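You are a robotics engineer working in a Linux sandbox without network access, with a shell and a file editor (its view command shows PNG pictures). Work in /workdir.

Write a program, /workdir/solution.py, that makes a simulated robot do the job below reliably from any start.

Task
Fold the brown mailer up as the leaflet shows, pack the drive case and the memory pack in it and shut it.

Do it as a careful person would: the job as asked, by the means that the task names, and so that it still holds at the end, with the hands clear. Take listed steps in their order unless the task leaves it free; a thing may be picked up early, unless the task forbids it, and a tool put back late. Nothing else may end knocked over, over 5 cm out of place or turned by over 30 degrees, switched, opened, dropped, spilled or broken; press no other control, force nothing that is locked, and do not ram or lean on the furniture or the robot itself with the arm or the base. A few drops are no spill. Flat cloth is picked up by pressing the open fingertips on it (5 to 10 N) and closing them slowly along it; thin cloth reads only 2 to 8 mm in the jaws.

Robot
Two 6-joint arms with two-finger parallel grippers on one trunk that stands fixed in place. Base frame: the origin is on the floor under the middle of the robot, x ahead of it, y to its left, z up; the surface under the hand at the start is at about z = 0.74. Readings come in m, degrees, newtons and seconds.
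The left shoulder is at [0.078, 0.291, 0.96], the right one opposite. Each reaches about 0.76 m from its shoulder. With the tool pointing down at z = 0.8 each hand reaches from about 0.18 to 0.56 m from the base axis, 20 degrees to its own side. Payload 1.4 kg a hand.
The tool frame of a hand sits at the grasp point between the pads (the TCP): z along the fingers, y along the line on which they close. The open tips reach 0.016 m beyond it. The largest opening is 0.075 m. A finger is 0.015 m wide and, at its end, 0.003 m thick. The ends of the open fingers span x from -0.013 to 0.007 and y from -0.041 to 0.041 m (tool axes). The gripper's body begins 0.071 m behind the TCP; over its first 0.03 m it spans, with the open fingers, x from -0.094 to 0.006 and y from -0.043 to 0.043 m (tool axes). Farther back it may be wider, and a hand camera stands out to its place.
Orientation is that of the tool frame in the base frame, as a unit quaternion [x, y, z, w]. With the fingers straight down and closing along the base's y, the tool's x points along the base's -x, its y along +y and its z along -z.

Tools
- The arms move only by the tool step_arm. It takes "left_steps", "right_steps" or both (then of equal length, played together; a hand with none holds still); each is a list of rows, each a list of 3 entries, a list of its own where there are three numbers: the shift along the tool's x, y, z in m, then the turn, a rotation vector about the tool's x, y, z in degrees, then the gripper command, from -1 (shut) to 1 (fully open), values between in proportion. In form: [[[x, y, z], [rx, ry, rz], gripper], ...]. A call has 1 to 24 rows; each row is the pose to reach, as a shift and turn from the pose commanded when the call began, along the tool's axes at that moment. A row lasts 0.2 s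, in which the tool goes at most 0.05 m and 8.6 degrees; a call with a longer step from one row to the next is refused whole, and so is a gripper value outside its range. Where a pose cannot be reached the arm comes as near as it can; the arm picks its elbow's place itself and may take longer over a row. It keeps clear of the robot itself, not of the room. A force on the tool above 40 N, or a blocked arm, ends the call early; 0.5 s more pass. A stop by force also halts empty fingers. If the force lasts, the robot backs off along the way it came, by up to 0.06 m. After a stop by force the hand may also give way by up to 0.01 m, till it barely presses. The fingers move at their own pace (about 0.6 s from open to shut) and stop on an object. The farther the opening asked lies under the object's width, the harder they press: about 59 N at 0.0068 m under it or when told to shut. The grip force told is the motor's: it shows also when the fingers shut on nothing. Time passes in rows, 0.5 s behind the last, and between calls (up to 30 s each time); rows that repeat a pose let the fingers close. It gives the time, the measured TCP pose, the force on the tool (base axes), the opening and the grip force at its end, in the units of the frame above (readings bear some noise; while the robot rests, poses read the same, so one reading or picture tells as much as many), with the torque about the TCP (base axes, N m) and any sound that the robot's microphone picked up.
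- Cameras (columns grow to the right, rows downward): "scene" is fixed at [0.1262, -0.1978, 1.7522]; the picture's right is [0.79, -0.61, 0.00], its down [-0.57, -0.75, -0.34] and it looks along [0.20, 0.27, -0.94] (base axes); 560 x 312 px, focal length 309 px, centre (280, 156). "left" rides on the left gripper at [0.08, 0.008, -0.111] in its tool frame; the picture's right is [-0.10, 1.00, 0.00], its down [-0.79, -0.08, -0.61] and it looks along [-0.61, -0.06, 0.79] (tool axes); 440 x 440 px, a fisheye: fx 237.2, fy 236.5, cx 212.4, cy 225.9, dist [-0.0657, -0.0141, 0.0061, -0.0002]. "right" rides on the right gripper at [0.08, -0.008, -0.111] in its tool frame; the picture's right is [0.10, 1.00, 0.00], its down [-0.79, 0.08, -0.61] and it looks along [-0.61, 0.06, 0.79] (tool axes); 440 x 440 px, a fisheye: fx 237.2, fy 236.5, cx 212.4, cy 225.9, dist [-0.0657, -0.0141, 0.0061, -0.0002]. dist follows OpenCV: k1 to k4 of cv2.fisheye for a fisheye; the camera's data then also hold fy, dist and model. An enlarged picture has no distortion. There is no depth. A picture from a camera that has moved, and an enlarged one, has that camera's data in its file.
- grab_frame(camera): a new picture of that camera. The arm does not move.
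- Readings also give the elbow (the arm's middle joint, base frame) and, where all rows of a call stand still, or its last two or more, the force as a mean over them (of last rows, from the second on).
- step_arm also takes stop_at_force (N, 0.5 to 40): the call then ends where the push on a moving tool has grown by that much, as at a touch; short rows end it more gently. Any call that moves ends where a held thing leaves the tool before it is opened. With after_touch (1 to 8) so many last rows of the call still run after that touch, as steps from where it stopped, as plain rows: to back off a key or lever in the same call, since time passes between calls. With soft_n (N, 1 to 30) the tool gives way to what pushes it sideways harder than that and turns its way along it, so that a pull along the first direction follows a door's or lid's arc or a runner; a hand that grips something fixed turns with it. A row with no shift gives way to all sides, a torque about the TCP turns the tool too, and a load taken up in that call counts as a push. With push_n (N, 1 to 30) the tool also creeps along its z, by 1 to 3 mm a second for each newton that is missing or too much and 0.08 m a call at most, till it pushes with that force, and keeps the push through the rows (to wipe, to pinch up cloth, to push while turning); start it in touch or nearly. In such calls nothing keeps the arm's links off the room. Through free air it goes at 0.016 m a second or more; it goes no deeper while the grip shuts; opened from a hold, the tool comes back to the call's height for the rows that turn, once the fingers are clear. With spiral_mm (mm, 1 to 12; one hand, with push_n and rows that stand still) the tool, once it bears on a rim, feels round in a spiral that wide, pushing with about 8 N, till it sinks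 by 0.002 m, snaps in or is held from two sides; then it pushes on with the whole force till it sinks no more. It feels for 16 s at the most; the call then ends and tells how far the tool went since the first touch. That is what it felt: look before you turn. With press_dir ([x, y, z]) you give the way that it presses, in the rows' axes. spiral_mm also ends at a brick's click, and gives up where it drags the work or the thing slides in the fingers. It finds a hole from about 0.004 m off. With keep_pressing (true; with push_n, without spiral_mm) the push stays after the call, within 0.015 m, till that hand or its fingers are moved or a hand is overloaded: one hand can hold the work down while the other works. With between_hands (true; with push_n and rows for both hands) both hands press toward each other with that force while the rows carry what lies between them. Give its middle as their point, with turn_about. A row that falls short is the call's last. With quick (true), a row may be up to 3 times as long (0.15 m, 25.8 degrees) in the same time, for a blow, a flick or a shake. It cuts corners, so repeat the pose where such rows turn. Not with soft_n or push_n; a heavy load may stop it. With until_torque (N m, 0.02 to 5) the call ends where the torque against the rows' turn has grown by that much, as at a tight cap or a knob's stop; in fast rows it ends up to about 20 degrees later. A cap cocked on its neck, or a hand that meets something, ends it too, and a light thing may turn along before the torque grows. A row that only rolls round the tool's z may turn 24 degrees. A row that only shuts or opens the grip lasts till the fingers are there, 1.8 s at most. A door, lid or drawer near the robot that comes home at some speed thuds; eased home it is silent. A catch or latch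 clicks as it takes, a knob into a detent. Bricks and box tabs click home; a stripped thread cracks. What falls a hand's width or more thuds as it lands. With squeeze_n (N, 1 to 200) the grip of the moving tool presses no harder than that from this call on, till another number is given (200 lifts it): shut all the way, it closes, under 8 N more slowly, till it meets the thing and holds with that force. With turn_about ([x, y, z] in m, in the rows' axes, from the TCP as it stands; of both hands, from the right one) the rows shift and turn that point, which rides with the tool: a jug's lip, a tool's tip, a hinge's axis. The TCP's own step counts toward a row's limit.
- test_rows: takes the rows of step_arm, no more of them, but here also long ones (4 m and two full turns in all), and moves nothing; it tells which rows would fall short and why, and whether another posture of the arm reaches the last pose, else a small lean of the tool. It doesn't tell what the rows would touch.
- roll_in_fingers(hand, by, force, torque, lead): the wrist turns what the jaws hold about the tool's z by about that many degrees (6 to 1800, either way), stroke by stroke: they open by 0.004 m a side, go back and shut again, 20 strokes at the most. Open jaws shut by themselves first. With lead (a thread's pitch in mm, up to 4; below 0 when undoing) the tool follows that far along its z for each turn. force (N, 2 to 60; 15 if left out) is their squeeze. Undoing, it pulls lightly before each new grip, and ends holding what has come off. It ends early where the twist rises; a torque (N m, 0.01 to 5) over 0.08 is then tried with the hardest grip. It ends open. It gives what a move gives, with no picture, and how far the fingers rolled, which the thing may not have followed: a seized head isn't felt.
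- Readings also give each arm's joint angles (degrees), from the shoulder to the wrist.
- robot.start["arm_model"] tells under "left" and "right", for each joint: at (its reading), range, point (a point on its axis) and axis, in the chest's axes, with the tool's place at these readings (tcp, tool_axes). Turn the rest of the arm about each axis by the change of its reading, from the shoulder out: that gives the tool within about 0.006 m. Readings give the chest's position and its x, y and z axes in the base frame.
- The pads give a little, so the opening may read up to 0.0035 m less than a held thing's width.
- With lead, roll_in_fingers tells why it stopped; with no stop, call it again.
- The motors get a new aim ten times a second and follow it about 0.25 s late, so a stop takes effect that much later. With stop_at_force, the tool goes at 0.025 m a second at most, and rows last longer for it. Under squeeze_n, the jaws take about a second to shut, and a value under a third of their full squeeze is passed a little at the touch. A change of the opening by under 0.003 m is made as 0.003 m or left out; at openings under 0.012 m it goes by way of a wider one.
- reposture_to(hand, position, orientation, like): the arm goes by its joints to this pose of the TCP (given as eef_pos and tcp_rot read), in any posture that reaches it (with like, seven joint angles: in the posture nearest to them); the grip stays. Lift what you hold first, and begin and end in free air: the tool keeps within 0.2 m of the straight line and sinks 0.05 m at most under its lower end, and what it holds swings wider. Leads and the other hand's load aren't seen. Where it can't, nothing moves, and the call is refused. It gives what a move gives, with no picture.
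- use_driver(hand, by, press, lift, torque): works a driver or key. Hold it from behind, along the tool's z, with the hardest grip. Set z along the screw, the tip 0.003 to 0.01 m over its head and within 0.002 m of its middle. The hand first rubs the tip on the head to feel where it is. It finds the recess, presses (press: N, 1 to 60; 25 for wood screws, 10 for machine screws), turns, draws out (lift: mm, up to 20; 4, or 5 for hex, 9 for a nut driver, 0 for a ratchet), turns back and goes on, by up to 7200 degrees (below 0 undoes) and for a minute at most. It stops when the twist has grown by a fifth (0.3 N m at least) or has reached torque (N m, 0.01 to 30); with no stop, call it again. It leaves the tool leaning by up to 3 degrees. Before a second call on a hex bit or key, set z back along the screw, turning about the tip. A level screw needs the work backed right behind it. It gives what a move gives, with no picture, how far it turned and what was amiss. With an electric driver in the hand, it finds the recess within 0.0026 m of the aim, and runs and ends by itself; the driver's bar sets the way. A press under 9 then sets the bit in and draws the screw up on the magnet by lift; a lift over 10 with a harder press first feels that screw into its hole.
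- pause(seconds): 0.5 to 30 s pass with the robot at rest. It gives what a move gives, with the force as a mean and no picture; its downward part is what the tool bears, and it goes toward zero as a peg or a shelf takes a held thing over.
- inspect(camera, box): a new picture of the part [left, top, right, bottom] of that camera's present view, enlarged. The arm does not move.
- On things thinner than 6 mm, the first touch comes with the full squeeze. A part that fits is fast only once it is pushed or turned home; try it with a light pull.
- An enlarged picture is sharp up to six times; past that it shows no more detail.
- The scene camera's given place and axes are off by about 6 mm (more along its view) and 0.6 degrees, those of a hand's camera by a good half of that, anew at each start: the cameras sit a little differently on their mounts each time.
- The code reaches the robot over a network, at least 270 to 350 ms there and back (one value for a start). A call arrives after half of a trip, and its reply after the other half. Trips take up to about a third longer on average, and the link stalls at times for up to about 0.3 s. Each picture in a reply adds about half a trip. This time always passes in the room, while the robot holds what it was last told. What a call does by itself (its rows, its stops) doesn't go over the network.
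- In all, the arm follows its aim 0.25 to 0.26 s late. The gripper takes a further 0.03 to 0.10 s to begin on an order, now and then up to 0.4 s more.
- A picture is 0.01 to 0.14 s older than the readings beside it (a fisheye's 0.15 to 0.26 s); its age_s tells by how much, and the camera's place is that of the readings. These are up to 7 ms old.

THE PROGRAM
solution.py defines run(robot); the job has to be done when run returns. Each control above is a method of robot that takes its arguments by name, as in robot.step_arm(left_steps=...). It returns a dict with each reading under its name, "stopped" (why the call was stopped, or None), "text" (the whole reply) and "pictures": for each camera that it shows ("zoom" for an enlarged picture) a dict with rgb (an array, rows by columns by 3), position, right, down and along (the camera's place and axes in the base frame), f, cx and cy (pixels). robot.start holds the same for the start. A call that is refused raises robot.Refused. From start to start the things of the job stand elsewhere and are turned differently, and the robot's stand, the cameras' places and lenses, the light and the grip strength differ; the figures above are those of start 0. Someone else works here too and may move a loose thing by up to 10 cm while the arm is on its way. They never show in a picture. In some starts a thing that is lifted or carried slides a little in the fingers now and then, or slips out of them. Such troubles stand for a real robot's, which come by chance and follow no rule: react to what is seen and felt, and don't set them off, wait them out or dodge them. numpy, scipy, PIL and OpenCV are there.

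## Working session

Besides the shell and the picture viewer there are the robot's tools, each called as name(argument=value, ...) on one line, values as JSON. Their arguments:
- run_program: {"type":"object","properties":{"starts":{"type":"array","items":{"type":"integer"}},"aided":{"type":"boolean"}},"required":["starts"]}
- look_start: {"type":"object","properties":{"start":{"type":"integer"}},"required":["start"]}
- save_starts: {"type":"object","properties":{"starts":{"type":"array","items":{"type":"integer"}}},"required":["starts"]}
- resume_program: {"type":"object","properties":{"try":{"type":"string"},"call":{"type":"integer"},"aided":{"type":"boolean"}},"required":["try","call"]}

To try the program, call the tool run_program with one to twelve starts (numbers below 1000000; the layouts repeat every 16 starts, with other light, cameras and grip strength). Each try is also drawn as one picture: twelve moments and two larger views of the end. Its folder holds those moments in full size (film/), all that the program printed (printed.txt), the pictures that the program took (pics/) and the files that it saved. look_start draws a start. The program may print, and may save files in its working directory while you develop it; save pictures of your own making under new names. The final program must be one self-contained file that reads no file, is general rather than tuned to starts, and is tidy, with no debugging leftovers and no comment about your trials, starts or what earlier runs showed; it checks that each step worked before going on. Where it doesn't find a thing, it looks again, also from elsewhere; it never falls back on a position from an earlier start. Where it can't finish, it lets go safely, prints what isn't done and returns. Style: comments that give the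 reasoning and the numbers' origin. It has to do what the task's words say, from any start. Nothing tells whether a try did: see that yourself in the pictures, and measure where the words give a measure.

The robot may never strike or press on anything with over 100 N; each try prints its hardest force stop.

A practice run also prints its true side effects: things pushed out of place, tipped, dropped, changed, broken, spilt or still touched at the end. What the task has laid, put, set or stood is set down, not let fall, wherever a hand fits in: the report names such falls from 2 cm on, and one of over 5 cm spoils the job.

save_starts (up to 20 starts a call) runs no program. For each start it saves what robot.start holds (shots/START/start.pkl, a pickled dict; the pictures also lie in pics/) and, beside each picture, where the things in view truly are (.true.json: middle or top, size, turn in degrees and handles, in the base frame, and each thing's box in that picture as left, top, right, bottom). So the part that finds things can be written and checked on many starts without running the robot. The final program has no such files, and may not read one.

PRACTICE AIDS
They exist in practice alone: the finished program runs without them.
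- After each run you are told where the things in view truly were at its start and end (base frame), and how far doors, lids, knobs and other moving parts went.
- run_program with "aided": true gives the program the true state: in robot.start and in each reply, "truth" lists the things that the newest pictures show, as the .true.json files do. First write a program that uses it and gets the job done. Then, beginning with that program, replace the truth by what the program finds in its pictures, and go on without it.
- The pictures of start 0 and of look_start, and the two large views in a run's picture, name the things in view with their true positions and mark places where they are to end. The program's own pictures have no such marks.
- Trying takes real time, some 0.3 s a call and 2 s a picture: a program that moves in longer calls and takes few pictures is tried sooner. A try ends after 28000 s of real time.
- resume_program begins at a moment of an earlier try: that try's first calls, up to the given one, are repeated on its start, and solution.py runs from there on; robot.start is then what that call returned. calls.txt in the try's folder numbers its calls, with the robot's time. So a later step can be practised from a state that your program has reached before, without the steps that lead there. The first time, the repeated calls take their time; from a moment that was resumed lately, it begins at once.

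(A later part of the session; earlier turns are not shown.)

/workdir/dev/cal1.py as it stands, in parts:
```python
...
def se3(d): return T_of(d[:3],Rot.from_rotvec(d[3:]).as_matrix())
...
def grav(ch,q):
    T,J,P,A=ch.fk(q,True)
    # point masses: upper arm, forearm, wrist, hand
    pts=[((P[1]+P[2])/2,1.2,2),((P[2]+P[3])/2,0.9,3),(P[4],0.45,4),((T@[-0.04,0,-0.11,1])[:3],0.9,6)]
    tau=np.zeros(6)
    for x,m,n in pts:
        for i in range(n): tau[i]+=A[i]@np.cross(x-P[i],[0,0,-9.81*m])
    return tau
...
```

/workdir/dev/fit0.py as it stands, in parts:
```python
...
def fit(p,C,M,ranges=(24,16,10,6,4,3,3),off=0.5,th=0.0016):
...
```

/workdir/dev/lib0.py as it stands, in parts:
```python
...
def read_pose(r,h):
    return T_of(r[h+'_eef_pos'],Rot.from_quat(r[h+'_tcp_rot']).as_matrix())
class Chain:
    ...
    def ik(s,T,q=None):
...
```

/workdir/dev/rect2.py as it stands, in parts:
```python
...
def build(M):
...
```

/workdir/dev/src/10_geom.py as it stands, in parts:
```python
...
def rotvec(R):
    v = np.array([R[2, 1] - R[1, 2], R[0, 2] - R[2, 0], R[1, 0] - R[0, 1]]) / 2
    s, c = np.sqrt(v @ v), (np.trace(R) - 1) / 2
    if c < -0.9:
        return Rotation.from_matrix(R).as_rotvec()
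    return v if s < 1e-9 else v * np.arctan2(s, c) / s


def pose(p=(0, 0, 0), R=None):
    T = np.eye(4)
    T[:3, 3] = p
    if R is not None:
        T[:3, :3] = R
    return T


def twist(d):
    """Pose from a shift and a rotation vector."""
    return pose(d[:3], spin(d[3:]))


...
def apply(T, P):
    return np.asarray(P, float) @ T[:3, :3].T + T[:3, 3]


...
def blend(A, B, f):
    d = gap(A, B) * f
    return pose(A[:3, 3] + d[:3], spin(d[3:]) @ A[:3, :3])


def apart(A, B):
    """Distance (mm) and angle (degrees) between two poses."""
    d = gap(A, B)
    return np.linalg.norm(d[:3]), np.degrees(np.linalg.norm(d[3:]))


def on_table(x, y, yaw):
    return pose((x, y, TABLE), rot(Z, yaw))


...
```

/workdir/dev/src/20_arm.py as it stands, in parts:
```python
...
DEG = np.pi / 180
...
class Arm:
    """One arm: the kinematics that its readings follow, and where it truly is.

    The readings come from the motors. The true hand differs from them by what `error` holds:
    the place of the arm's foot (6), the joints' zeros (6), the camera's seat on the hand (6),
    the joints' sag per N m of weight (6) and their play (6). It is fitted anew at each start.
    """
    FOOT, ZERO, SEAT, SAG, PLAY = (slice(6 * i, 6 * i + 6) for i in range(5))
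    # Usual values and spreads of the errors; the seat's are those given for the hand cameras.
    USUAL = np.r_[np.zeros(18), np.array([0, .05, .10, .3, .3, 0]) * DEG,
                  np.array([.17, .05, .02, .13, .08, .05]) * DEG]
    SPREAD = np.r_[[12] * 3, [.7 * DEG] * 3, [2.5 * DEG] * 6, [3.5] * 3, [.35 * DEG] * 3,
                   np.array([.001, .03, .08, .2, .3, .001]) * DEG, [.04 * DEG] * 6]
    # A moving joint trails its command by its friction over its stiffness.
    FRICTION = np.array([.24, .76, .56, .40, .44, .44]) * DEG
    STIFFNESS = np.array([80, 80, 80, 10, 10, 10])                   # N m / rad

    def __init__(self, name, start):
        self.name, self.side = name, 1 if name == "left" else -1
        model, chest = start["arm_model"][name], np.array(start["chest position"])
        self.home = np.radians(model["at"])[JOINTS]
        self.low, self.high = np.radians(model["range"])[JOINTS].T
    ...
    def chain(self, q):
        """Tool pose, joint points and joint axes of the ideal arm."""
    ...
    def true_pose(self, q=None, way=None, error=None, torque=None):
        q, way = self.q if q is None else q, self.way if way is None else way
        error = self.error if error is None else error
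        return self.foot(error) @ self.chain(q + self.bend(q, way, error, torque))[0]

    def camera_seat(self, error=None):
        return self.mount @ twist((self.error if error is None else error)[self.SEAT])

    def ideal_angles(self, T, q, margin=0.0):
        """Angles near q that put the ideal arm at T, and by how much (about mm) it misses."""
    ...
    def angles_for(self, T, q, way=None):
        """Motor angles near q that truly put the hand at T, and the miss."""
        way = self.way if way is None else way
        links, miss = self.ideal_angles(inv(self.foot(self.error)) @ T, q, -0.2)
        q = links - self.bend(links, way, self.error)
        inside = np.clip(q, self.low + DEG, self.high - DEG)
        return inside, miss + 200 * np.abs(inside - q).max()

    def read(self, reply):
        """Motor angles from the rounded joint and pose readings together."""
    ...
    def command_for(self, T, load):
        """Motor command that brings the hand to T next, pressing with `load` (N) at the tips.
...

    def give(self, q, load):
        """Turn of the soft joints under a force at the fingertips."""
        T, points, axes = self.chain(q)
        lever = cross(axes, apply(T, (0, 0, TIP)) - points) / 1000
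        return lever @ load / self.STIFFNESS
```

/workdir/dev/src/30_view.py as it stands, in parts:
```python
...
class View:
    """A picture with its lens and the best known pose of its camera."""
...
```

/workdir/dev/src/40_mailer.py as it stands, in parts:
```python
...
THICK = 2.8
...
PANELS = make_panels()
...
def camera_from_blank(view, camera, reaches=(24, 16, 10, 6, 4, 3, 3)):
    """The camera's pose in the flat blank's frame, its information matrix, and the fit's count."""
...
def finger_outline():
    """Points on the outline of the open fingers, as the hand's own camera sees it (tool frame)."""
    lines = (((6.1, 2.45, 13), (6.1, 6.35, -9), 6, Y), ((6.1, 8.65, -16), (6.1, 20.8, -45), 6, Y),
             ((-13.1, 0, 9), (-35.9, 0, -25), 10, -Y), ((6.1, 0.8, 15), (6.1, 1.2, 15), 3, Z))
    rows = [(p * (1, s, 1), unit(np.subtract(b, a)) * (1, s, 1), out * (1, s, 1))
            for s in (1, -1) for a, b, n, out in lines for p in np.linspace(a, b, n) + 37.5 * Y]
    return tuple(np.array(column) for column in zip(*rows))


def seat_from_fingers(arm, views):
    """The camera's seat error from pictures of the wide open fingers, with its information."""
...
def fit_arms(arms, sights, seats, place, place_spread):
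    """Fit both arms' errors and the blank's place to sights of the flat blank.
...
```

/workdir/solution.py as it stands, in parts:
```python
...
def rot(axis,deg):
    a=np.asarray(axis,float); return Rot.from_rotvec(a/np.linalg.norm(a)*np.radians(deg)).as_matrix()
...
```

```bash
cd /workdir; python3 - <<'EOF'
import re
s=open('dev/src/20_arm.py').read()
s=s.replace('''    USUAL = np.r_[np.zeros(18), np.array([0, .05, .10, .3, .3, 0]) * DEG,
                  np.array([.17, .05, .02, .13, .08, .05]) * DEG]
    SPREAD = np.r_[[12] * 3, [.7 * DEG] * 3, [2.5 * DEG] * 6, [3.5] * 3, [.35 * DEG] * 3,
                   np.array([.001, .03, .08, .2, .3, .001]) * DEG, [.04 * DEG] * 6]
''','''    USUAL = np.r_[0, 0, 0, 0, -.7 * DEG, np.zeros(13), np.array([0, .06, .05, .4, .4, 0]) * DEG,
                  np.array([.16, .05, .01, .11, .09, .08]) * DEG]
    SPREAD = np.r_[[12] * 3, np.array([.2, .5, .2, .8, .8, .8, 2.5, 2.5, 2.5]) * DEG,
                   [3.5] * 3, [.3 * DEG] * 3, np.array([.001, .02, .03, .1, .15, .001]) * DEG,
                   [.025 * DEG] * 6]
''')
open('dev/src/20_arm.py','w').write(s)
s=open('dev/src/40_mailer.py').read()
s=s.replace("+ 37.5 * Y]","+ 38.1 * Y]").replace("(6.1, 0.8, 15), (6.1, 1.2, 15)","(6.1, 0.8, 15.5), (6.1, 1.2, 15.5)")
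open('dev/src/40_mailer.py','w').write(s)
EOF
python3 dev/cal4.py | grep -v "^     n 4" | cut -c 1-200 | sed 's/.*seat/seat/'
cat > dev/src/50_rig.py <<'EOF'
# ------------------------------------------------------------------ moving

DOWN = np.diag([-1.0, 1.0, -1.0])       # fingers straight down, camera toward the robot
NO_LOAD = np.zeros(3)


def stroke(A, B, speed, turn=6.0):
    """Poses on the straight way from A to B, `speed` mm or `turn` degrees from row to row."""
    mm, deg = apart(A, B)
    n = max(1, int(np.ceil(max(mm / speed, deg / turn))))
    return [blend(A, B, (i + 1) / n) for i in range(n)]


class Rig:
    """Both arms, moved by true poses, and the cameras."""

    def __init__(self, robot):
        self.robot = robot
        self.left, self.right = self.arms = [Arm(n, robot.start) for n in ("left", "right")]
        self.reply = robot.start

    def send(self, commands, **options):
        """Play motor commands, {arm: [(angles, grip), ...]}, as rows; the shorter list waits."""
        length = max(len(c) for c in commands.values())
        rows = {arm: [(arm.chain(q)[0], q, grip) for q, grip in c + c[-1:] * (length - len(c))]
                for arm, c in commands.items()}
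        fine = {arm: [] for arm in rows}
        last = {arm: arm.chain(arm.sent)[0] for arm in rows}
        for i in range(length):         # split what exceeds the limit of 50 mm and 8.6 degrees
            n = max(len(stroke(last[arm], r[i][0], 48, 8.3)) for arm, r in rows.items())
            for arm, r in rows.items():
                fine[arm] += [(blend(last[arm], r[i][0], (k + 1) / n), *r[i][1:]) for k in range(n)]
                last[arm] = r[i][0]
        for first in range(0, len(fine[arm]), 24):
            steps = {}
            for arm, r in fine.items():
                origin, part = inv(arm.chain(arm.sent)[0]), r[first:first + 24]
                steps[arm.name + "_steps"] = [
                    [(D[:3, 3] / 1000).tolist(), np.degrees(rotvec(D[:3, :3])).tolist(), float(grip)]
                    for D, grip in ((origin @ T, grip) for T, _, grip in part)]
                arm.sent = arm.ideal_angles(part[-1][0], part[-1][1], -0.2)[0]
            self.take(self.robot.step_arm(**steps, **options))
            if self.reply["stopped"]:
                print("stopped:", self.reply["stopped"])
                return False
        return True

    def take(self, reply):
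        self.reply = reply
        for arm in self.arms:
            arm.read(reply)

    def move(self, paths, **options):
        """Take each arm through its waypoints: poses, or (pose, load) or (pose, load, grip)."""
        commands = {}
        for arm, path in paths.items():
            commands[arm] = []
            for point in path:
                T, load, arm.grip = (*point, arm.grip)[:3] if isinstance(point, tuple) \
                    else (point, NO_LOAD, arm.grip)
                q, miss = arm.command_for(T, load)
                if miss > 3:
                    print("out of reach", arm.name, round(miss), T[:3, 3].round(), np.degrees(q).round())
                commands[arm].append((np.clip(q, arm.low, arm.high), arm.grip))
        return self.send(commands, **options)

    def settle(self, *arms, within=0.8):
        """In free air: nudge the joints that stuck short of their aim."""
        for _ in range(3):
            commands = {}
            for arm in arms:
                if np.linalg.norm(arm.tip_error()) > within:
                    short = arm.aim - arm.q
                    way = np.where(np.abs(short) > 0.05 * DEG, np.sign(short), 0)
                    q = np.where(way == 0, arm.sent, np.where(
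                        way == arm.way, arm.sent + short, arm.aim + 0.8 * arm.FRICTION * way))
                    arm.way = np.where(way == 0, arm.way, way)
                    arm.aim = arm.angles_for(arm.goal, arm.aim)[0]
                    commands[arm] = [(q, arm.grip)]
            if not commands:
                return
            self.send(commands)

    def swing(self, arm, T, speed=35):
        """Poses from the arm's present aim to T with all joints turning evenly."""
        goal = arm.angles_for(T, arm.aim)[0]
        way = [arm.true_pose(arm.aim + (goal - arm.aim) * f) for f in np.linspace(0, 1, 9)]
        n = max(1, int(np.ceil(8 * max(max(mm / speed, deg / 7.5)
                                       for mm, deg in map(apart, way, way[1:])))))
        return [arm.true_pose(arm.aim + (goal - arm.aim) * (i + 1) / n) for i in range(n - 1)] + [T]

    def look(self, arm):
        """A picture from a hand's camera, with the calibrated pose of that camera."""
        self.seen = self.robot.grab_frame(camera=arm.name)
        view = View(self.seen["pictures"][arm.name])
        view.q = arm.ideal_angles(view.camera @ inv(arm.mount), arm.q, -0.2)[0]
        view.way = np.tanh((arm.sent - view.q) / 0.002)
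        view.camera = arm.true_pose(view.q, view.way) @ arm.camera_seat()
        return view


EOF
python3 - <<'EOF'
s=open('/workdir/dev/src/20_arm.py').read()
s=s.replace('''    def give(self''','''    def tip(self):
        return apply(self.true_pose(), (0, 0, TIP))

    def tip_error(self):
        return self.tip() - apply(self.goal, (0, 0, TIP))

    def give(self''')
open('/workdir/dev/src/20_arm.py','w').write(s)
EOF
cat > dev/devutil.py <<'EOF'
# ---- development helpers
import pickle, base64
np.set_printoptions(precision=1,suppress=True,linewidth=200)
def tname(k):
    if isinstance(k,tuple): return 'brown mailer '+('left ' if k[1]>0 else 'right ')+{'outer':'outer wall','top':'wall top','inner':'inner wall','wing':'lid wing'}.get(k[0],k[0])
    return 'brown mailer '+{'front':'front wall','back':'back wall','flap':'tuck flap'}.get(k,k)
def short(k): return (k[0].replace('front ear','fe').replace('back ear','be')+('L' if k[1]>0 else 'R')) if isinstance(k,tuple) else k
def truth_of(r): return {t['name']:t for t in r.get('truth',[])}
def tstr(r,all=False):
    T=truth_of(r); m=T.get('brown mailer')
    s=f"[{m['centre'][0]*1000:.0f} {m['centre'][1]*1000:.0f} {m['centre'][2]*1000:.0f} y{m['yaw']+90:.0f} t{m['tilt']}] " if m else ''
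    return s+' '.join(f"{short(k)}={T[tname(k)]['now']:.0f}" for k in PANELS if tname(k) in T and (all or abs(T[tname(k)]['now'])>0.9))
def true_place(r):
    T=truth_of(r); m=T['brown mailer']; return np.array([m['centre'][0]*1000,m['centre'][1]*1000,m['yaw']+90.])
def save_state(rig,name,**kw):
    pickle.dump(dict(arms=[a.__dict__ for a in rig.arms],**kw),open(name+'.pkl','wb'))
def load_state(robot,blob):
    d=pickle.loads(base64.b64decode(blob)); rig=Rig.__new__(Rig); rig.robot=robot; rig.reply=robot.start; rig.arms=[]
    for x in d['arms']:
        a=Arm.__new__(Arm); a.__dict__.update(x); rig.arms.append(a)
    rig.left,rig.right=rig.arms
    return rig,d
EOF
cat > dev/src/60_calib.py <<'EOF'
# ------------------------------------------------------------------ calibration

def hand(tip, heading, lean=0.0, toward=0.0):
    """Tool pose with the fingertips at `tip`.

    The camera looks toward `heading` (degrees about z); the fingers point down, and by `lean`
    degrees toward the direction `toward`.
    """
    R = rot(rot(Z, toward) @ -Y, lean) @ rot(Z, heading) @ DOWN
    return pose(np.asarray(tip, float) - TIP * R[:, 2], R)


def park(rig, *arms):
    rig.move({arm: rig.swing(arm, hand((280, 430 * arm.side, 960), 0)) for arm in arms})


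def calibrate(rig, place):
    """Picture the flat blank from several postures of each arm and fit the arms' errors."""
    sights, seats = [], {}
    middle = apply(on_table(*place), (60, 0, 0))
    park(rig, *rig.arms)
    for arm in rig.arms:
        s, views = arm.side, []
        # (x, y from the blank's middle, height, heading, lean, toward), as for the left arm
        for dx, dy, z, heading, lean, toward in (
                (-90, 120, 130, -50, 0, 0), (-120, 20, 70, -10, 25, 0), (-60, 150, 60, -110, 35, -90),
                (20, 100, 90, -150, 10, -120), (-20, 30, 70, -70, 20, -30), (-130, -40, 70, 30, 30, -40),
                (-80, 80, 100, 10, 20, -100)):
            T = hand(middle + (dx, s * dy, z), s * heading, lean, s * toward)
            if arm.angles_for(T, arm.aim)[1] > 1:
                print("skip", arm.name, dx, dy)
                continue
            rig.move({arm: rig.swing(arm, T) + [T]})
            view = rig.look(arm)
            guess = inv(on_table(*place)) @ view.camera
            tries = [(0, 0)] if views else [(0, 0), (4, 0), (-4, 0), (0, 4), (0, -4)]
            camera, info, count = max(
                (camera_from_blank(view, guess @ twist(np.array([0, 0, 0, a, b, 0]) * DEG))
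                 for a, b in tries), key=lambda fit: fit[2])
            print(arm.name, count, gap(guess, camera)[:3])
            if count > 100:
                views.append(view)
                sights.append((arm, view.q, view.way, camera, info))
                if len(views) == 1:
                    place = fit_arms(rig.arms, sights, seats, place, np.array([8, 8, 1.]))[0]
        seats[arm] = seat_from_fingers(arm, views)
        park(rig, arm)
    place, r = fit_arms(rig.arms, sights, seats, place, np.array([8, 8, 1.]))
    print("calibration", place, r.reshape(-1, 6).std(0))
    for arm in rig.arms:
        arm.goal = arm.true_pose(arm.aim)
    return place


EOF
cat > dev/e3.py <<'EOF'
def run(robot):
    rig=Rig(robot); L,R=rig.arms
    p0=true_place(robot.start)
    place=calibrate(rig,p0); print('true',p0)
    save_state(rig,'cal',place=place); print('T',rig.reply['t'])
    M=on_table(*place)
    L.grip=-1
    T=hand(apply(M,(0,40,60)),-30)
    rig.move({L:rig.swing(L,T)}); print('swing',L.tip_error())
    rig.settle(L); print('settled',L.tip_error(),rig.reply['t'])
    for d in ((30,0,0),(-30,0,0),(0,30,0),(0,-30,0),(0,0,-30),(5,0,0),(0,5,0),(0,0,5),(-5,0,0),(0,-5,0),(0,0,-5),(2,0,0),(-2,0,0),(0,0,-17)):
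        T=pose(d)@L.goal
        rig.move({L:stroke(L.goal,T,10)}); e=L.tip_error(); j=(L.q-L.aim)/DEG*10; t=rig.reply['t']
        rig.settle(L); print(d,e,j,'settled',L.tip_error(),round(rig.reply['t']-t,1))
    T=hand(apply(M,(0,40,THICK)),-30)
    rig.move({L:stroke(L.goal,T,4)}); print('touch',L.tip_error(),L.force)
    for f in (1,2,4,6,8,12,4,0):
        rig.move({L:[(T,-f*Z)]*2}); print('press',f,L.tip_error(),L.force,(L.chain(L.sent)[0]-L.chain(L.q)[0])[:3,3],(L.sent-L.q)/DEG)
    rig.look(L)
    rig.move({L:stroke(L.goal,pose(30*Z)@T,10)})
EOF
cat > dev/build.sh <<'EOF'
#!/bin/bash
# build.sh experiment.py [state.pkl]
cd /workdir
cat dev/src/[1-8]*.py dev/devutil.py > solution.py
if [ -n "$2" ]; then echo "STATE='$(base64 -w0 $2)'" >> solution.py; fi
cat $1 >> solution.py
python3 -m py_compile solution.py
EOF
chmod +x dev/build.sh; dev/build.sh dev/e3.py
```

```text
402
7 60 2.405160665512085 rms [0.96 1.19 1.08 0.99 1.   1.11]
seat [-1.02 -2.72 -4.2 ] [-0.1   0.28  0.23] fing [-1.33 -3.48 -0.04] [ 0.09 -0.04  0.3 ]
seat [-0.15  1.94 -1.45] [0.07 0.08 0.02] fing [-0.28  1.35 -1.38] [0.36 0.09 0.13]
     n 6 left rms [0.7  0.63 0.37]     n 6 right rms [0.7  0.66 0.42]
     n 10 left rms [0.51 0.48 0.36]     n 10 right rms [0.58 0.6  0.39]
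12 59 2.3422389030456543 rms [5.49 2.32 2.54 1.26 2.3  2.22]
seat [-1.66  0.47  7.94] [-0.33 -0.12 -0.07] fing [-1.84  0.09  8.08] [ 0.04 -0.06  0.1 ]
seat [ 0.1   3.56 -0.84] [-0.62  0.13  0.04] fing [-0.09  3.74 -1.42] [-0.34  0.17  0.05]
     n 6 left rms [0.6  1.08 0.69]     n 6 right rms [2.75 1.89 0.58]
     n 10 left rms [0.48 0.8  0.52]     n 10 right rms [2.86 1.85 0.64]
0 60 2.3902437686920166 rms [1.19 0.82 1.1  0.84 1.04 1.1 ]
seat [2.12 0.01 0.28] [-0.    0.02 -0.06] fing [ 2.24 -0.41  0.64] [ 0.1  -0.06 -0.13]
seat [ 0.65 -1.69 -0.44] [-0.09  0.05  0.07] fing [ 0.56 -2.07 -0.36] [0.12 0.14 0.09]
     n 6 left rms [0.47 0.51 0.27]     n 6 right rms [0.44 0.57 0.43]
     n 10 left rms [0.39 0.49 0.24]     n 10 right rms [0.41 0.57 0.39]
4 60 2.441715955734253 rms [1.27 1.17 1.2  1.06 0.94 1.03]
seat [-4.08  0.47 -3.35] [-0.19 -0.13  0.04] fing [-4.66  0.46 -2.86] [0.05 0.02 0.05]
seat [-2.17  2.53 -0.88] [0.13 0.12 0.15] fing [-2.41  1.88 -0.49] [0.16 0.17 0.1 ]
     n 6 left rms [0.61 0.67 0.73]     n 6 right rms [0.44 0.66 0.39]
     n 10 left rms [0.66 0.63 0.63]     n 10 right rms [0.38 0.53 0.39]
[0.   0.06 0.05 0.41 0.43 0.   0.16 0.05 0.01 0.1  0.1  0.09]
[0.   0.01 0.01 0.04 0.07 0.   0.02 0.01 0.01 0.02 0.   0.01]
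```

run_program(starts=[3], aided=true)

```text
start 3: the program ran to its end; ended at 138 s after 95 calls; force stops 0; side effects: none; picture: runs/006_start3/film.png
truly, at the start (base frame, m): brown mailer middle [0.383, -0.011, 0.741], turned -83.0 degrees; drive case middle [0.408, 0.301, 0.748], turned -161.0 degrees; brown mailer inside top [0.387, -0.011, 0.743], turned -83.0 degrees; memory pack middle [0.384, -0.375, 0.748], turned -52.0 degrees; brown mailer right inner wall middle [0.408, -0.201, 0.741], turned to 0.0 degrees (shut 90.0, open 0.0); brown mailer right wall top middle [0.404, -0.168, 0.741], turned to 0.0 degrees (shut 90.0, open 0.0); brown mailer right front ear middle [0.316, -0.135, 0.741], turned to -0.0 degrees (shut 90.0, open 0.0); brown mailer right outer wall middle [0.4, -0.134, 0.741], turned to -0.0 degrees (shut 90.0, open 0.0); brown mailer left front ear middle [0.286, 0.091, 0.741], turned to -0.0 degrees (shut 90.0, open 0.0); brown mailer right back ear middle [0.481, -0.113, 0.741], turned to 0.0 degrees (shut 90.0, open 0.0); brown mailer left outer wall middle [0.367, 0.112, 0.741], turned to -0.0 degrees (shut 90.0, open 0.0); brown mailer left wall top middle [0.363, 0.145, 0.741], turned to 0.0 degrees (shut 90.0, open 0.0); brown mailer left inner wall middle [0.358, 0.178, 0.741], turned to 0.0 degrees (shut 90.0, open 0.0); brown mailer front wall middle [0.3, -0.022, 0.741], turned to 0.0 degrees (shut 90.0, open 0.0); brown mailer back wall middle [0.467, 0.0, 0.741], turned to -0.0 degrees (shut 90.0, open 0.0); brown mailer left back ear middle [0.451, 0.112, 0.741], turned to 0.0 degrees (shut 90.0, open 0.0)
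truly, at the end (base frame, m): brown mailer middle [0.383, -0.011, 0.741], turned -83.0 degrees; drive case middle [0.408, 0.301, 0.748], turned -161.0 degrees; brown mailer inside top [0.387, -0.011, 0.743], turned -83.0 degrees; memory pack middle [0.384, -0.375, 0.748], turned -52.0 degrees; brown mailer left outer wall middle [0.367, 0.112, 0.741], turned to -0.0 degrees (shut 90.0, open 0.0); brown mailer front wall middle [0.3, -0.022, 0.742], turned to 0.0 degrees (shut 90.0, open 0.0); brown mailer back wall middle [0.467, 0.0, 0.741], turned to -0.0 degrees (shut 90.0, open 0.0); brown mailer left front ear middle [0.286, 0.091, 0.742], turned to -0.0 degrees (shut 90.0, open 0.0); brown mailer left back ear middle [0.451, 0.112, 0.742], turned to 0.0 degrees (shut 90.0, open 0.0); brown mailer left wall top middle [0.363, 0.145, 0.741], turned to -0.0 degrees (shut 90.0, open 0.0); brown mailer left inner wall middle [0.358, 0.178, 0.741], turned to 0.0 degrees (shut 90.0, open 0.0); brown mailer right outer wall middle [0.4, -0.134, 0.741], turned to -0.0 degrees (shut 90.0, open 0.0); brown mailer lid middle [0.549, 0.011, 0.741], turned to 0.0 degrees (shut 90.0, open 0.0); brown mailer right front ear middle [0.316, -0.135, 0.742], turned to 0.0 degrees (shut 90.0, open 0.0); brown mailer right back ear middle [0.481, -0.113, 0.742], turned to 0.0 degrees (shut 90.0, open 0.0); brown mailer left lid wing middle [0.536, 0.114, 0.741], turned to 0.0 degrees (shut 90.0, open 0.0)
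truly, parts that move: brown mailer right inner wall turns from 90 (shut) to 0 (open) degrees: 0 at the start, 0 to 0 on the way, 0 at the end; brown mailer right wall top turns from 90 (shut) to 0 (open) degrees: 0 at the start, 0 to 0 on the way, 0 at the end; brown mailer right front ear turns from 90 (shut) to 0 (open) degrees: -0 at the start, -0 to -0 on the way, 0 at the end; brown mailer right outer wall turns from 90 (shut) to 0 (open) degrees: -0 at the start, -0 to -0 on the way, -0 at the end; brown mailer left front ear turns from 90 (shut) to 0 (open) degrees: -0 at the start, -0 to -0 on the way, -0 at the end; brown mailer right back ear turns from 90 (shut) to 0 (open) degrees: 0 at the start, 0 to 0 on the way, 0 at the end; brown mailer left outer wall turns from 90 (shut) to 0 (open) degrees: -0 at the start, -0 to -0 on the way, -0 at the end; brown mailer left wall top turns from 90 (shut) to 0 (open) degrees: 0 at the start, 0 to 0 on the way, -0 at the end
1.3  3.5  8.2]
left 280 [-1.5 -0.4 -1.7]
left 306 [ 0.5  2.2 -2.8]
skip left 20 100
left 254 [-0.2  2.3 -0.1]
left 211 [ 0.3  0.1 -1.2]
left 269 [ 0.6 -3.2  2.1]
right 226 [ 1.  -3.   9.4]
right 251 [-2.3  3.1 -1.8]
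right 304 [ 1.4 -4.9 -3.9]
skip right 20 100
right 238 [-0.8 -1.6 -1.9]
right 231 [-0.7  2.7 -0.7]
right 278 [1.  2.2 1. ]
calibration [373.3  -9.8   7.7] [1.1 0.5 0.9 0.7 0.6 1.2]
true [383. -11.   7.]
T 55.4
swing [ 0.4  1.2 -0.4]
settled [-1.9  0.1 -2. ] 63.2
(30, 0, 0) [-1.3  0.3  1.7] [ 0.3 -0.9 -1.9  5.1 -1.5 -1.5] settled [ 0.7 -0.1 -0.1] 3.5
(-30, 0, 0) [-0.4  0.7 -1.7] [-0.1  1.7  1.  -1.2  0.8  0.8] settled [-1.1  0.3  0.7] 3.4
(0, 30, 0) [-0.6 -0.9 -2.3] [  2.    9.7 -10.5   7.8   0.8   0.9] settled [0.5 0.9 0. ] 3.3
(0, -30, 0) [-0.3  1.3  1.6] [-2.2 -3.4  2.4  1.  -2.6 -0.7] settled [-2.1  1.1 -1.4] 3.3
(0, 0, -30) [-0.4 -0.3 -0.1] [ 1.2  0.8 -1.3  0.9  1.4  1.7] settled [-0.4 -0.3 -0.1] 0.0
(5, 0, 0) [-1.9  0.9 -0.3] [1.2 0.4 0.7 2.8 1.1 0.7] settled [ 0.3  0.6 -1.4] 3.4
(0, 5, 0) [-1.7  1.4 -4.2] [ 1.   4.7  2.3 -2.3  2.1 -0. ] settled [-0.2  0.9 -0.5] 3.3
(0, 0, 5) [-2.9  1.9 -1.5] [-0.1  1.7  1.9  3.3 -1.7 -1.1] settled [ 0.5 -0.3 -1. ] 3.4
(-5, 0, 0) [ 0.8  0.4 -3.1] [-0.8  5.9 -3.  -1.3  1.2  1.8] settled [ 1.4 -0.9  1.2] 3.2
(0, -5, 0) [1.5 0.3 3.1] [-1.3 -3.1 -2.5  3.   1.4  2.1] settled [-1.6  1.9 -1.2] 3.3
(0, 0, -5) [0.8 0.2 2. ] [-0.6 -3.3  0.5  0.1  1.3  1.9] settled [-1.8  2.2 -2.5] 3.2
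(2, 0, 0) [-0.4 -0.9  0.2] [ 0.6  1.3 -3.   2.  -2.5 -3.6] settled [1.3 0.1 0.5] 3.2
(-2, 0, 0) [-0.7  1.6 -2. ] [-1.1  2.1  1.5 -0.5  0.7  2.7] settled [ 0.4 -0.7  0.3] 3.3
(0, 0, -17) [-0.1 -0.7  2.4] [ 0.7 -3.7  0.5  0.9  0.4  2.9] settled [-0.7  0.3 -0.7] 3.3
touch [-0.6 -0.3  1.6] [ 0.1 -0.7  0.4]
press 1 [ 0.1 -0.9 -0.8] [-0.1 -0.1  3. ] [-3.8  4.4 -8. ] [-0.2  0.9  0.6 -0.2 -0.2 -0.1]
press 2 [-0.1 -0.7 -1.2] [ 0.1 -0.4  3.3] [ -4.4   5.2 -10.2] [-0.2  1.1  0.7 -0.4 -0.1 -0.1]
press 4 [-0.  -0.5 -1.5] [ 1.  -1.1  5.8] [ -6.    6.8 -14.9] [-0.2  1.6  1.  -0.8  0.1 -0. ]
press 6 [ 0.  -0.7 -1.7] [ 3.5 -2.9  9.4] [ -7.7   8.8 -19.7] [-0.2  2.2  1.2 -1.   0.1 -0.1]
press 8 [-0.4 -0.3 -2.2] [-0.9  0.   8.2] [ -9.   10.4 -24.3] [-0.2  2.9  1.1 -1.1  0.3 -0.1]
press 12 [-0.3 -0.1 -2.8] [-0.7  0.3 10.8] [-12.5  14.2 -33.6] [-0.2  3.9  1.7 -1.8  0.5 -0.2]
press 4 [-0.3 -0.6 -1.7] [-1.9  0.7  3.6] [ -5.8   6.9 -14.7] [-0.1  1.8  0.7 -0.5  0.1 -0. ]
press 0 [-0.5 -0.7 -0.8] [-0.9  1.7  2.2] [-2.5  3.3 -5.5] [-0.2  0.7  0.2  0.1 -0.1  0. ]
```

```bash
cd /workdir; d=$(ls -d runs/* | tail -1); cat $d/printed.txt; tail -1 $d/calls.txt
```

```text
left 240 [11.3  3.5  8.2]
left 280 [-1.5 -0.4 -1.7]
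left 306 [ 0.5  2.2 -2.8]
skip left 20 100
left 254 [-0.2  2.3 -0.1]
left 211 [ 0.3  0.1 -1.2]
left 269 [ 0.6 -3.2  2.1]
right 226 [ 1.  -3.   9.4]
right 251 [-2.3  3.1 -1.8]
right 304 [ 1.4 -4.9 -3.9]
skip right 20 100
right 238 [-0.8 -1.6 -1.9]
right 231 [-0.7  2.7 -0.7]
right 278 [1.  2.2 1. ]
calibration [373.3  -9.8   7.7] [1.1 0.5 0.9 0.7 0.6 1.2]
true [383. -11.   7.]
T 55.4
swing [ 0.4  1.2 -0.4]
settled [-1.9  0.1 -2. ] 63.2
(30, 0, 0) [-1.3  0.3  1.7] [ 0.3 -0.9 -1.9  5.1 -1.5 -1.5] settled [ 0.7 -0.1 -0.1] 3.5
(-30, 0, 0) [-0.4  0.7 -1.7] [-0.1  1.7  1.  -1.2  0.8  0.8] settled [-1.1  0.3  0.7] 3.4
(0, 30, 0) [-0.6 -0.9 -2.3] [  2.    9.7 -10.5   7.8   0.8   0.9] settled [0.5 0.9 0. ] 3.3
(0, -30, 0) [-0.3  1.3  1.6] [-2.2 -3.4  2.4  1.  -2.6 -0.7] settled [-2.1  1.1 -1.4] 3.3
(0, 0, -30) [-0.4 -0.3 -0.1] [ 1.2  0.8 -1.3  0.9  1.4  1.7] settled [-0.4 -0.3 -0.1] 0.0
(5, 0, 0) [-1.9  0.9 -0.3] [1.2 0.4 0.7 2.8 1.1 0.7] settled [ 0.3  0.6 -1.4] 3.4
(0, 5, 0) [-1.7  1.4 -4.2] [ 1.   4.7  2.3 -2.3  2.1 -0. ] settled [-0.2  0.9 -0.5] 3.3
(0, 0, 5) [-2.9  1.9 -1.5] [-0.1  1.7  1.9  3.3 -1.7 -1.1] settled [ 0.5 -0.3 -1. ] 3.4
(-5, 0, 0) [ 0.8  0.4 -3.1] [-0.8  5.9 -3.  -1.3  1.2  1.8] settled [ 1.4 -0.9  1.2] 3.2
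(0, -5, 0) [1.5 0.3 3.1] [-1.3 -3.1 -2.5  3.   1.4  2.1] settled [-1.6  1.9 -1.2] 3.3
(0, 0, -5) [0.8 0.2 2. ] [-0.6 -3.3  0.5  0.1  1.3  1.9] settled [-1.8  2.2 -2.5] 3.2
(2, 0, 0) [-0.4 -0.9  0.2] [ 0.6  1.3 -3.   2.  -2.5 -3.6] settled [1.3 0.1 0.5] 3.2
(-2, 0, 0) [-0.7  1.6 -2. ] [-1.1  2.1  1.5 -0.5  0.7  2.7] settled [ 0.4 -0.7  0.3] 3.3
(0, 0, -17) [-0.1 -0.7  2.4] [ 0.7 -3.7  0.5  0.9  0.4  2.9] settled [-0.7  0.3 -0.7] 3.3
touch [-0.6 -0.3  1.6] [ 0.1 -0.7  0.4]
press 1 [ 0.1 -0.9 -0.8] [-0.1 -0.1  3. ] [-3.8  4.4 -8. ] [-0.2  0.9  0.6 -0.2 -0.2 -0.1]
press 2 [-0.1 -0.7 -1.2] [ 0.1 -0.4  3.3] [ -4.4   5.2 -10.2] [-0.2  1.1  0.7 -0.4 -0.1 -0.1]
press 4 [-0.  -0.5 -1.5] [ 1.  -1.1  5.8] [ -6.    6.8 -14.9] [-0.2  1.6  1.  -0.8  0.1 -0. ]
press 6 [ 0.  -0.7 -1.7] [ 3.5 -2.9  9.4] [ -7.7   8.8 -19.7] [-0.2  2.2  1.2 -1.   0.1 -0.1]
press 8 [-0.4 -0.3 -2.2] [-0.9  0.   8.2] [ -9.   10.4 -24.3] [-0.2  2.9  1.1 -1.1  0.3 -0.1]
press 12 [-0.3 -0.1 -2.8] [-0.7  0.3 10.8] [-12.5  14.2 -33.6] [-0.2  3.9  1.7 -1.8  0.5 -0.2]
press 4 [-0.3 -0.6 -1.7] [-1.9  0.7  3.6] [ -5.8   6.9 -14.7] [-0.1  1.8  0.7 -0.5  0.1 -0. ]
press 0 [-0.5 -0.7 -0.8] [-0.9  1.7  2.2] [-2.5  3.3 -5.5] [-0.2  0.7  0.2  0.1 -0.1  0. ]
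95 138.0 s step_arm
```

```bash
cd /workdir; cat > dev/cal5.py <<'EOF'
import sys; sys.path.insert(0,'dev')
src=open('dev/cal1.py').read().split('for st in D:')[0]; exec(src)
for st in (7,12,0,4):
    S=pickle.load(open(f'shots/{st}/start.pkl','rb'))
    for h in('left','right'):
        ch=Chain(S['arm_model'][h],np.array([0,0,0.96])); T0=read_pose(S,h)
        d=[x for x in D[st] if x['h']==h]
        for x in d: x['qq']=ch.ik(x['T'],np.radians(x['q'][[0,1,3,4,5,6]]))[0]
        Q=np.array([x['qq'] for x in d]); DQ=np.diff(Q,axis=0); G=np.array([grav(ch,q) for q in Q])[1:]
        def res(p):
            E=T0@se3(p[:6])@np.linalg.inv(T0)
            lag=np.array([ch.ik(E@x['cmd'],x['qq'])[0]-x['qq'] for x in d])[1:]
            return (np.degrees(lag)-np.sign(DQ)*p[6:12])*(abs(DQ)>0.05)
        s=least_squares(lambda p:res(p).ravel(),np.zeros(12),max_nfev=4,diff_step=None,x_scale=1e-3)
        print(st,h,(s.x[:3]*1000).round(1),np.degrees(s.x[3:6]).round(2),'toDOWN',Rot.from_matrix(T0[:3,:3].T@DOWN).as_rotvec(degrees=True).round(2),'fr',s.x[6:].round(2),'sd',res(s.x).std(0).round(2))
EOF
python3 dev/cal5.py
```

```text
7 left [-0.8  0.9 -0.5] [-0.06  0.17  0.28] toDOWN [ 0.8  -0.11  0.34] fr [0. 0. 0. 0. 0. 0.] sd [0.32 0.68 0.52 0.38 0.45 0.45]
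7 right [ 0.4 -0.2 -0.5] [ 0.14  0.3  -0.05] toDOWN [-0.34  0.23 -0.23] fr [0. 0. 0. 0. 0. 0.] sd [0.29 0.82 0.57 0.47 0.42 0.51]
12 left [0.2 1.2 0.3] [-0.07  0.27  0.08] toDOWN [ 0.8  -0.11  0.23] fr [0. 0. 0. 0. 0. 0.] sd [0.27 0.74 0.61 0.41 0.45 0.51]
12 right [ 1.5 -0.7 -0.9] [0.17 0.3  0.12] toDOWN [-0.92  0.11 -0.11] fr [0. 0. 0. 0. 0. 0.] sd [0.21 0.78 0.59 0.37 0.42 0.47]
0 left [ 0.6 -0.   1. ] [-0.03  0.02  0.2 ] toDOWN [-0.46 -0.23  0.  ] fr [0. 0. 0. 0. 0. 0.] sd [0.3  0.62 0.5  0.37 0.47 0.5 ]
0 right [ 1.  -0.2 -0.5] [0.21 0.19 0.1 ] toDOWN [-0.69  0.11 -0.23] fr [0. 0. 0. 0. 0. 0.] sd [0.2  0.75 0.54 0.53 0.47 0.45]
4 left [0.7 0.8 0.5] [-0.11  0.3   0.13] toDOWN [0.23 0.57 0.  ] fr [0. 0. 0. 0. 0. 0.] sd [0.26 0.71 0.52 0.4  0.47 0.42]
4 right [ 0.7 -0.3 -1.1] [ 0.13  0.31 -0.03] toDOWN [-0.92  0.23 -0.34] fr [0. 0. 0. 0. 0. 0.] sd [0.23 0.68 0.57 0.47 0.39 0.46]
```

```bash
cd /workdir; cat > dev/e4.py <<'EOF'
def run(robot):
    rig=Rig(robot); L,R=rig.arms
    np.set_printoptions(precision=2,suppress=True,linewidth=200)
    def lag(): return (L.sent-L.q)/DEG
    rig.send({L:[(L.sent,1)]}); print('start',lag())
    T=hand((360,60,850),-30); q=L.ideal_angles(T,L.q)[0]
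    r=robot.reposture_to(hand='left',position=(T[:3,3]/1000).tolist(),orientation=Rotation.from_matrix(T[:3,:3]).as_quat().tolist())
    rig.take(r); L.sent=q; print('repo',lag())
    rig.send({L:[(q,1)]}); print('hold',lag())
    rig.take(robot.pause(seconds=3)); print('pause',lag())
    s=np.array([1,-1,1,1,1,1])
    for d in [.3,.6,.9,1.2,1.5,1.8,2.1,2.4,2.7,3,2.7,2.4,2.1,1.8,1.5,1.2,.9,.6,.3,0]:
        rig.send({L:[(q+s*d*DEG,1)]}); print(d,(L.q-q)*s/DEG,lag()*s)
    for n in (20,10,5,2):
        for a,b in((0,8),(8,0)):
            rig.send({L:[(q+s*d*DEG,1) for d in np.linspace(a,b,n+1)[1:]]}); l=lag()*s
            rig.take(robot.pause(seconds=1)); print(n,b,l,lag()*s)
EOF
dev/build.sh dev/e4.py
```

```text
(no output)
```

run_program(starts=[1])

```text
start 1: the program ran to its end; ended at 65 s after 40 calls; force stops 0; side effects: none; picture: runs/007_start1/film.png
truly, at the start (base frame, m): brown mailer middle [0.447, -0.158, 0.741], turned -55.0 degrees; drive case middle [0.471, 0.293, 0.748], turned -29.0 degrees; brown mailer inside top [0.45, -0.156, 0.743], turned -55.0 degrees; memory pack middle [0.501, -0.435, 0.748], turned -10.0 degrees; brown mailer right front ear middle [0.444, -0.299, 0.741], turned to -0.0 degrees (shut 90.0, open 0.0); brown mailer front wall middle [0.378, -0.207, 0.741], turned to 0.0 degrees (shut 90.0, open 0.0)
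truly, at the end (base frame, m): brown mailer middle [0.447, -0.158, 0.741], turned -55.0 degrees; drive case middle [0.471, 0.293, 0.748], turned -29.0 degrees; brown mailer inside top [0.45, -0.156, 0.743], turned -55.0 degrees; memory pack middle [0.501, -0.435, 0.748], turned -10.0 degrees; brown mailer left inner wall middle [0.336, -0.002, 0.741], turned to 0.0 degrees (shut 90.0, open 0.0); brown mailer left wall top middle [0.355, -0.029, 0.741], turned to 0.0 degrees (shut 90.0, open 0.0); brown mailer left back ear middle [0.449, -0.017, 0.741], turned to 0.0 degrees (shut 90.0, open 0.0); brown mailer left outer wall middle [0.375, -0.057, 0.741], turned to -0.0 degrees (shut 90.0, open 0.0); brown mailer left lid wing middle [0.523, 0.024, 0.741], turned to 0.0 degrees (shut 90.0, open 0.0); brown mailer left front ear middle [0.313, -0.113, 0.741], turned to -0.0 degrees (shut 90.0, open 0.0); brown mailer back wall middle [0.516, -0.109, 0.741], turned to -0.0 degrees (shut 90.0, open 0.0); brown mailer lid middle [0.583, -0.062, 0.741], turned to -0.0 degrees (shut 90.0, open 0.0); brown mailer front wall middle [0.378, -0.207, 0.741], turned to 0.0 degrees (shut 90.0, open 0.0); brown mailer tuck flap middle [0.648, -0.016, 0.741], turned to -0.0 degrees (shut 90.0, open 0.0); brown mailer right back ear middle [0.58, -0.203, 0.741], turned to 0.0 degrees (shut 90.0, open 0.0); brown mailer right lid wing middle [0.644, -0.147, 0.741], turned to 0.0 degrees (shut 90.0, open 0.0)
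truly, parts that move: brown mailer right front ear turns from 90 (shut) to 0 (open) degrees: -0 at the start, -0 to -0 on the way, -0 at the end; brown mailer front wall turns from 90 (shut) to 0 (open) degrees: 0 at the start, 0 to 0 on the way, 0 at the end; brown mailer left inner wall turns from 90 (shut) to 0 (open) degrees: 0 at the start, 0 to 0 on the way, 0 at the end; brown mailer left wall top turns from 90 (shut) to 0 (open) degrees: 0 at the start, 0 to 0 on the way, 0 at the end; brown mailer left outer wall turns from 90 (shut) to 0 (open) degrees: -0 at the start, -0 to -0 on the way, -0 at the end; brown mailer left back ear turns from 90 (shut) to 0 (open) degrees: 0 at the start, 0 to 0 on the way, 0 at the end; brown mailer left lid wing turns from 90 (shut) to 0 (open) degrees: 0 at the start, 0 to 0 on the way, 0 at the end; brown mailer left front ear turns from 90 (shut) to 0 (open) degrees: -0 at the start, -0 to -0 on the way, -0 at the end
start [ 0.01 -0.01  0.01 -0.    0.06  0.04]
repo [-0.28  0.66 -0.34  0.22  0.17  0.41]
hold [-0.33  0.65 -0.34  0.21  0.23  0.39]
pause [-0.32  0.65 -0.35  0.21  0.23  0.39]
0.3 [ 0.33  0.66  0.35 -0.19 -0.24 -0.27] [-0.03 -0.36 -0.05  0.49  0.54  0.57]
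0.6 [ 0.53  0.74  0.67 -0.2   0.22  0.03] [ 0.07 -0.14 -0.07  0.8   0.38  0.57]
0.9 [0.72 0.78 0.92 0.09 0.58 0.49] [ 0.18  0.12 -0.02  0.81  0.32  0.41]
1.2 [1.05 0.78 0.93 0.69 0.94 0.76] [0.15 0.42 0.27 0.51 0.26 0.44]
1.5 [1.26 0.84 1.47 0.81 1.   1.19] [0.24 0.66 0.03 0.69 0.5  0.31]
1.8 [1.45 0.95 1.56 1.18 1.1  1.32] [0.35 0.85 0.24 0.62 0.7  0.48]
2.1 [1.93 1.44 2.14 1.18 1.69 1.6 ] [ 0.17  0.66 -0.04  0.92  0.41  0.5 ]
2.4 [2.11 1.65 2.35 2.   1.74 2.01] [0.29 0.75 0.05 0.4  0.66 0.39]
2.7 [2.24 1.89 2.44 1.99 1.89 2.02] [0.46 0.81 0.26 0.71 0.81 0.68]
3 [2.77 2.16 2.63 2.47 2.41 2.32] [0.23 0.84 0.37 0.53 0.59 0.68]
2.7 [2.76 2.07 2.57 2.42 2.41 2.32] [-0.06  0.63  0.13  0.28  0.29  0.38]
2.4 [2.54 2.04 2.57 2.31 2.37 2.33] [-0.14  0.36 -0.17  0.09  0.03  0.07]
2.1 [2.41 2.07 2.55 2.38 2.27 2.16] [-0.31  0.03 -0.45 -0.28 -0.17 -0.06]
1.8 [2.02 1.96 2.35 1.99 2.04 2.02] [-0.22 -0.16 -0.55 -0.19 -0.24 -0.22]
1.5 [1.83 2.   2.13 1.7  2.02 2.05] [-0.33 -0.5  -0.63 -0.2  -0.52 -0.55]
1.2 [1.41 1.98 2.04 1.3  1.61 1.8 ] [-0.21 -0.78 -0.84 -0.1  -0.41 -0.6 ]
0.9 [1.23 1.65 1.57 1.31 1.59 1.55] [-0.33 -0.75 -0.67 -0.41 -0.69 -0.65]
0.6 [0.82 1.25 1.15 0.9  1.   0.87] [-0.22 -0.65 -0.55 -0.3  -0.4  -0.27]
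0.3 [0.55 1.11 0.96 0.32 0.58 0.74] [-0.25 -0.81 -0.66 -0.02 -0.28 -0.44]
0 [0.35 0.73 0.67 0.43 0.65 0.6 ] [-0.35 -0.73 -0.67 -0.43 -0.65 -0.6 ]
20 8 [0.29 1.1  0.56 0.22 0.69 0.67] [0.31 1.13 0.55 0.2  0.71 0.67]
20 0 [-0.3  -0.75 -0.56 -0.51 -0.5  -0.52] [-0.24 -0.76 -0.55 -0.48 -0.51 -0.43]
10 8 [0.31 0.73 0.18 0.58 0.42 0.35] [0.28 0.73 0.19 0.24 0.42 0.37]
10 0 [-0.4  -0.77 -0.73 -0.41 -0.71 -0.73] [-0.4  -0.79 -0.73 -0.39 -0.72 -0.73]
5 8 [0.3  0.92 0.54 0.37 0.42 0.45] [0.27 0.93 0.44 0.35 0.4  0.37]
5 0 [-0.36 -0.58 -0.33 -0.6  -0.58 -0.67] [-0.32 -0.63 -0.36 -0.61 -0.6  -0.64]
2 8 [0.16 0.61 0.38 0.61 0.48 0.5 ] [0.13 0.62 0.37 0.62 0.49 0.58]
2 0 [-0.12 -0.74 -0.67 -0.31 -0.23 -0.45] [-0.12 -0.74 -0.66 -0.3  -0.29 -0.44]
```

```bash
cd /workdir; d=$(ls -d runs/* | tail -1); head -22 $d/printed.txt
```

```text
start [ 0.01 -0.01  0.01 -0.    0.06  0.04]
repo [-0.28  0.66 -0.34  0.22  0.17  0.41]
hold [-0.33  0.65 -0.34  0.21  0.23  0.39]
pause [-0.32  0.65 -0.35  0.21  0.23  0.39]
0.3 [ 0.33  0.66  0.35 -0.19 -0.24 -0.27] [-0.03 -0.36 -0.05  0.49  0.54  0.57]
0.6 [ 0.53  0.74  0.67 -0.2   0.22  0.03] [ 0.07 -0.14 -0.07  0.8   0.38  0.57]
0.9 [0.72 0.78 0.92 0.09 0.58 0.49] [ 0.18  0.12 -0.02  0.81  0.32  0.41]
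1.2 [1.05 0.78 0.93 0.69 0.94 0.76] [0.15 0.42 0.27 0.51 0.26 0.44]
1.5 [1.26 0.84 1.47 0.81 1.   1.19] [0.24 0.66 0.03 0.69 0.5  0.31]
1.8 [1.45 0.95 1.56 1.18 1.1  1.32] [0.35 0.85 0.24 0.62 0.7  0.48]
2.1 [1.93 1.44 2.14 1.18 1.69 1.6 ] [ 0.17  0.66 -0.04  0.92  0.41  0.5 ]
2.4 [2.11 1.65 2.35 2.   1.74 2.01] [0.29 0.75 0.05 0.4  0.66 0.39]
2.7 [2.24 1.89 2.44 1.99 1.89 2.02] [0.46 0.81 0.26 0.71 0.81 0.68]
3 [2.77 2.16 2.63 2.47 2.41 2.32] [0.23 0.84 0.37 0.53 0.59 0.68]
2.7 [2.76 2.07 2.57 2.42 2.41 2.32] [-0.06  0.63  0.13  0.28  0.29  0.38]
2.4 [2.54 2.04 2.57 2.31 2.37 2.33] [-0.14  0.36 -0.17  0.09  0.03  0.07]
2.1 [2.41 2.07 2.55 2.38 2.27 2.16] [-0.31  0.03 -0.45 -0.28 -0.17 -0.06]
1.8 [2.02 1.96 2.35 1.99 2.04 2.02] [-0.22 -0.16 -0.55 -0.19 -0.24 -0.22]
1.5 [1.83 2.   2.13 1.7  2.02 2.05] [-0.33 -0.5  -0.63 -0.2  -0.52 -0.55]
1.2 [1.41 1.98 2.04 1.3  1.61 1.8 ] [-0.21 -0.78 -0.84 -0.1  -0.41 -0.6 ]
0.9 [1.23 1.65 1.57 1.31 1.59 1.55] [-0.33 -0.75 -0.67 -0.41 -0.69 -0.65]
0.6 [0.82 1.25 1.15 0.9  1.   0.87] [-0.22 -0.65 -0.55 -0.3  -0.4  -0.27]
```

```bash
cd /workdir; grep -n " 5[345]\.[0-9] s" runs/006_start3/calls.txt; cat > dev/e5.py <<'EOF'
def run(robot):
    rig,d=load_state(robot,STATE); L,R=rig.arms; place=d['place']; M=on_table(*place); yaw=place[2]
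    def H(p,heading,lean=0,toward=0): return M@hand(p,heading,lean,toward)
    def rel(a): return apply(inv(M),a.tip())
    L.grip=R.grip=-1
    TL=H((10,50,THICK),0,25,-90)
    TR=H((-125,-45,0),90,20,0)
    rig.move({L:rig.swing(L,pose(40*Z)@TL),R:rig.swing(R,pose(40*Z)@TR)})
    rig.move({L:stroke(L.goal,TL,8)+[(TL,-7*Z)]*2,R:stroke(R.goal,TR,8)+[(TR,-1*Z)]*2})
    rig.look(R); print('down',rel(L),rel(R),tstr(rig.seen,True))
    u=M[:3,0]
    T=H((-118,-45,0),90,20,0)
    rig.move({R:[(t,-1*Z) for t in stroke(R.goal,T,2)]+[(T,-1*Z+u*1),(T,-1*Z+u*2),(T,-.5*Z+u*3)]}); print('push',rel(R),R.force,tstr(rig.reply))
    rig.look(R)
    for a in (5,10,20,30,45):
        r=63; c,s=np.cos(a*DEG),np.sin(a*DEG)
        T=H((-54-r*c,-45,r*s),90,20,0)
        rig.move({R:[(t,3*(u*c-Z*s)) for t in stroke(R.goal,T,2)]}); print(a,rel(R),R.force,tstr(rig.reply))
    rig.look(R);rig.look(L)
    rig.move({R:stroke(R.goal,pose(-30*u)@R.goal,10)}); print('off',tstr(rig.reply))
    for i in range(2): rig.take(robot.pause(seconds=5)); print('wait',tstr(rig.reply))
    rig.look(R)
    save_state(rig,'s',place=place)
EOF
dev/build.sh dev/e5.py runs/006_start3/cal.pkl
```

```text
27:27 55.4 s step_arm
```

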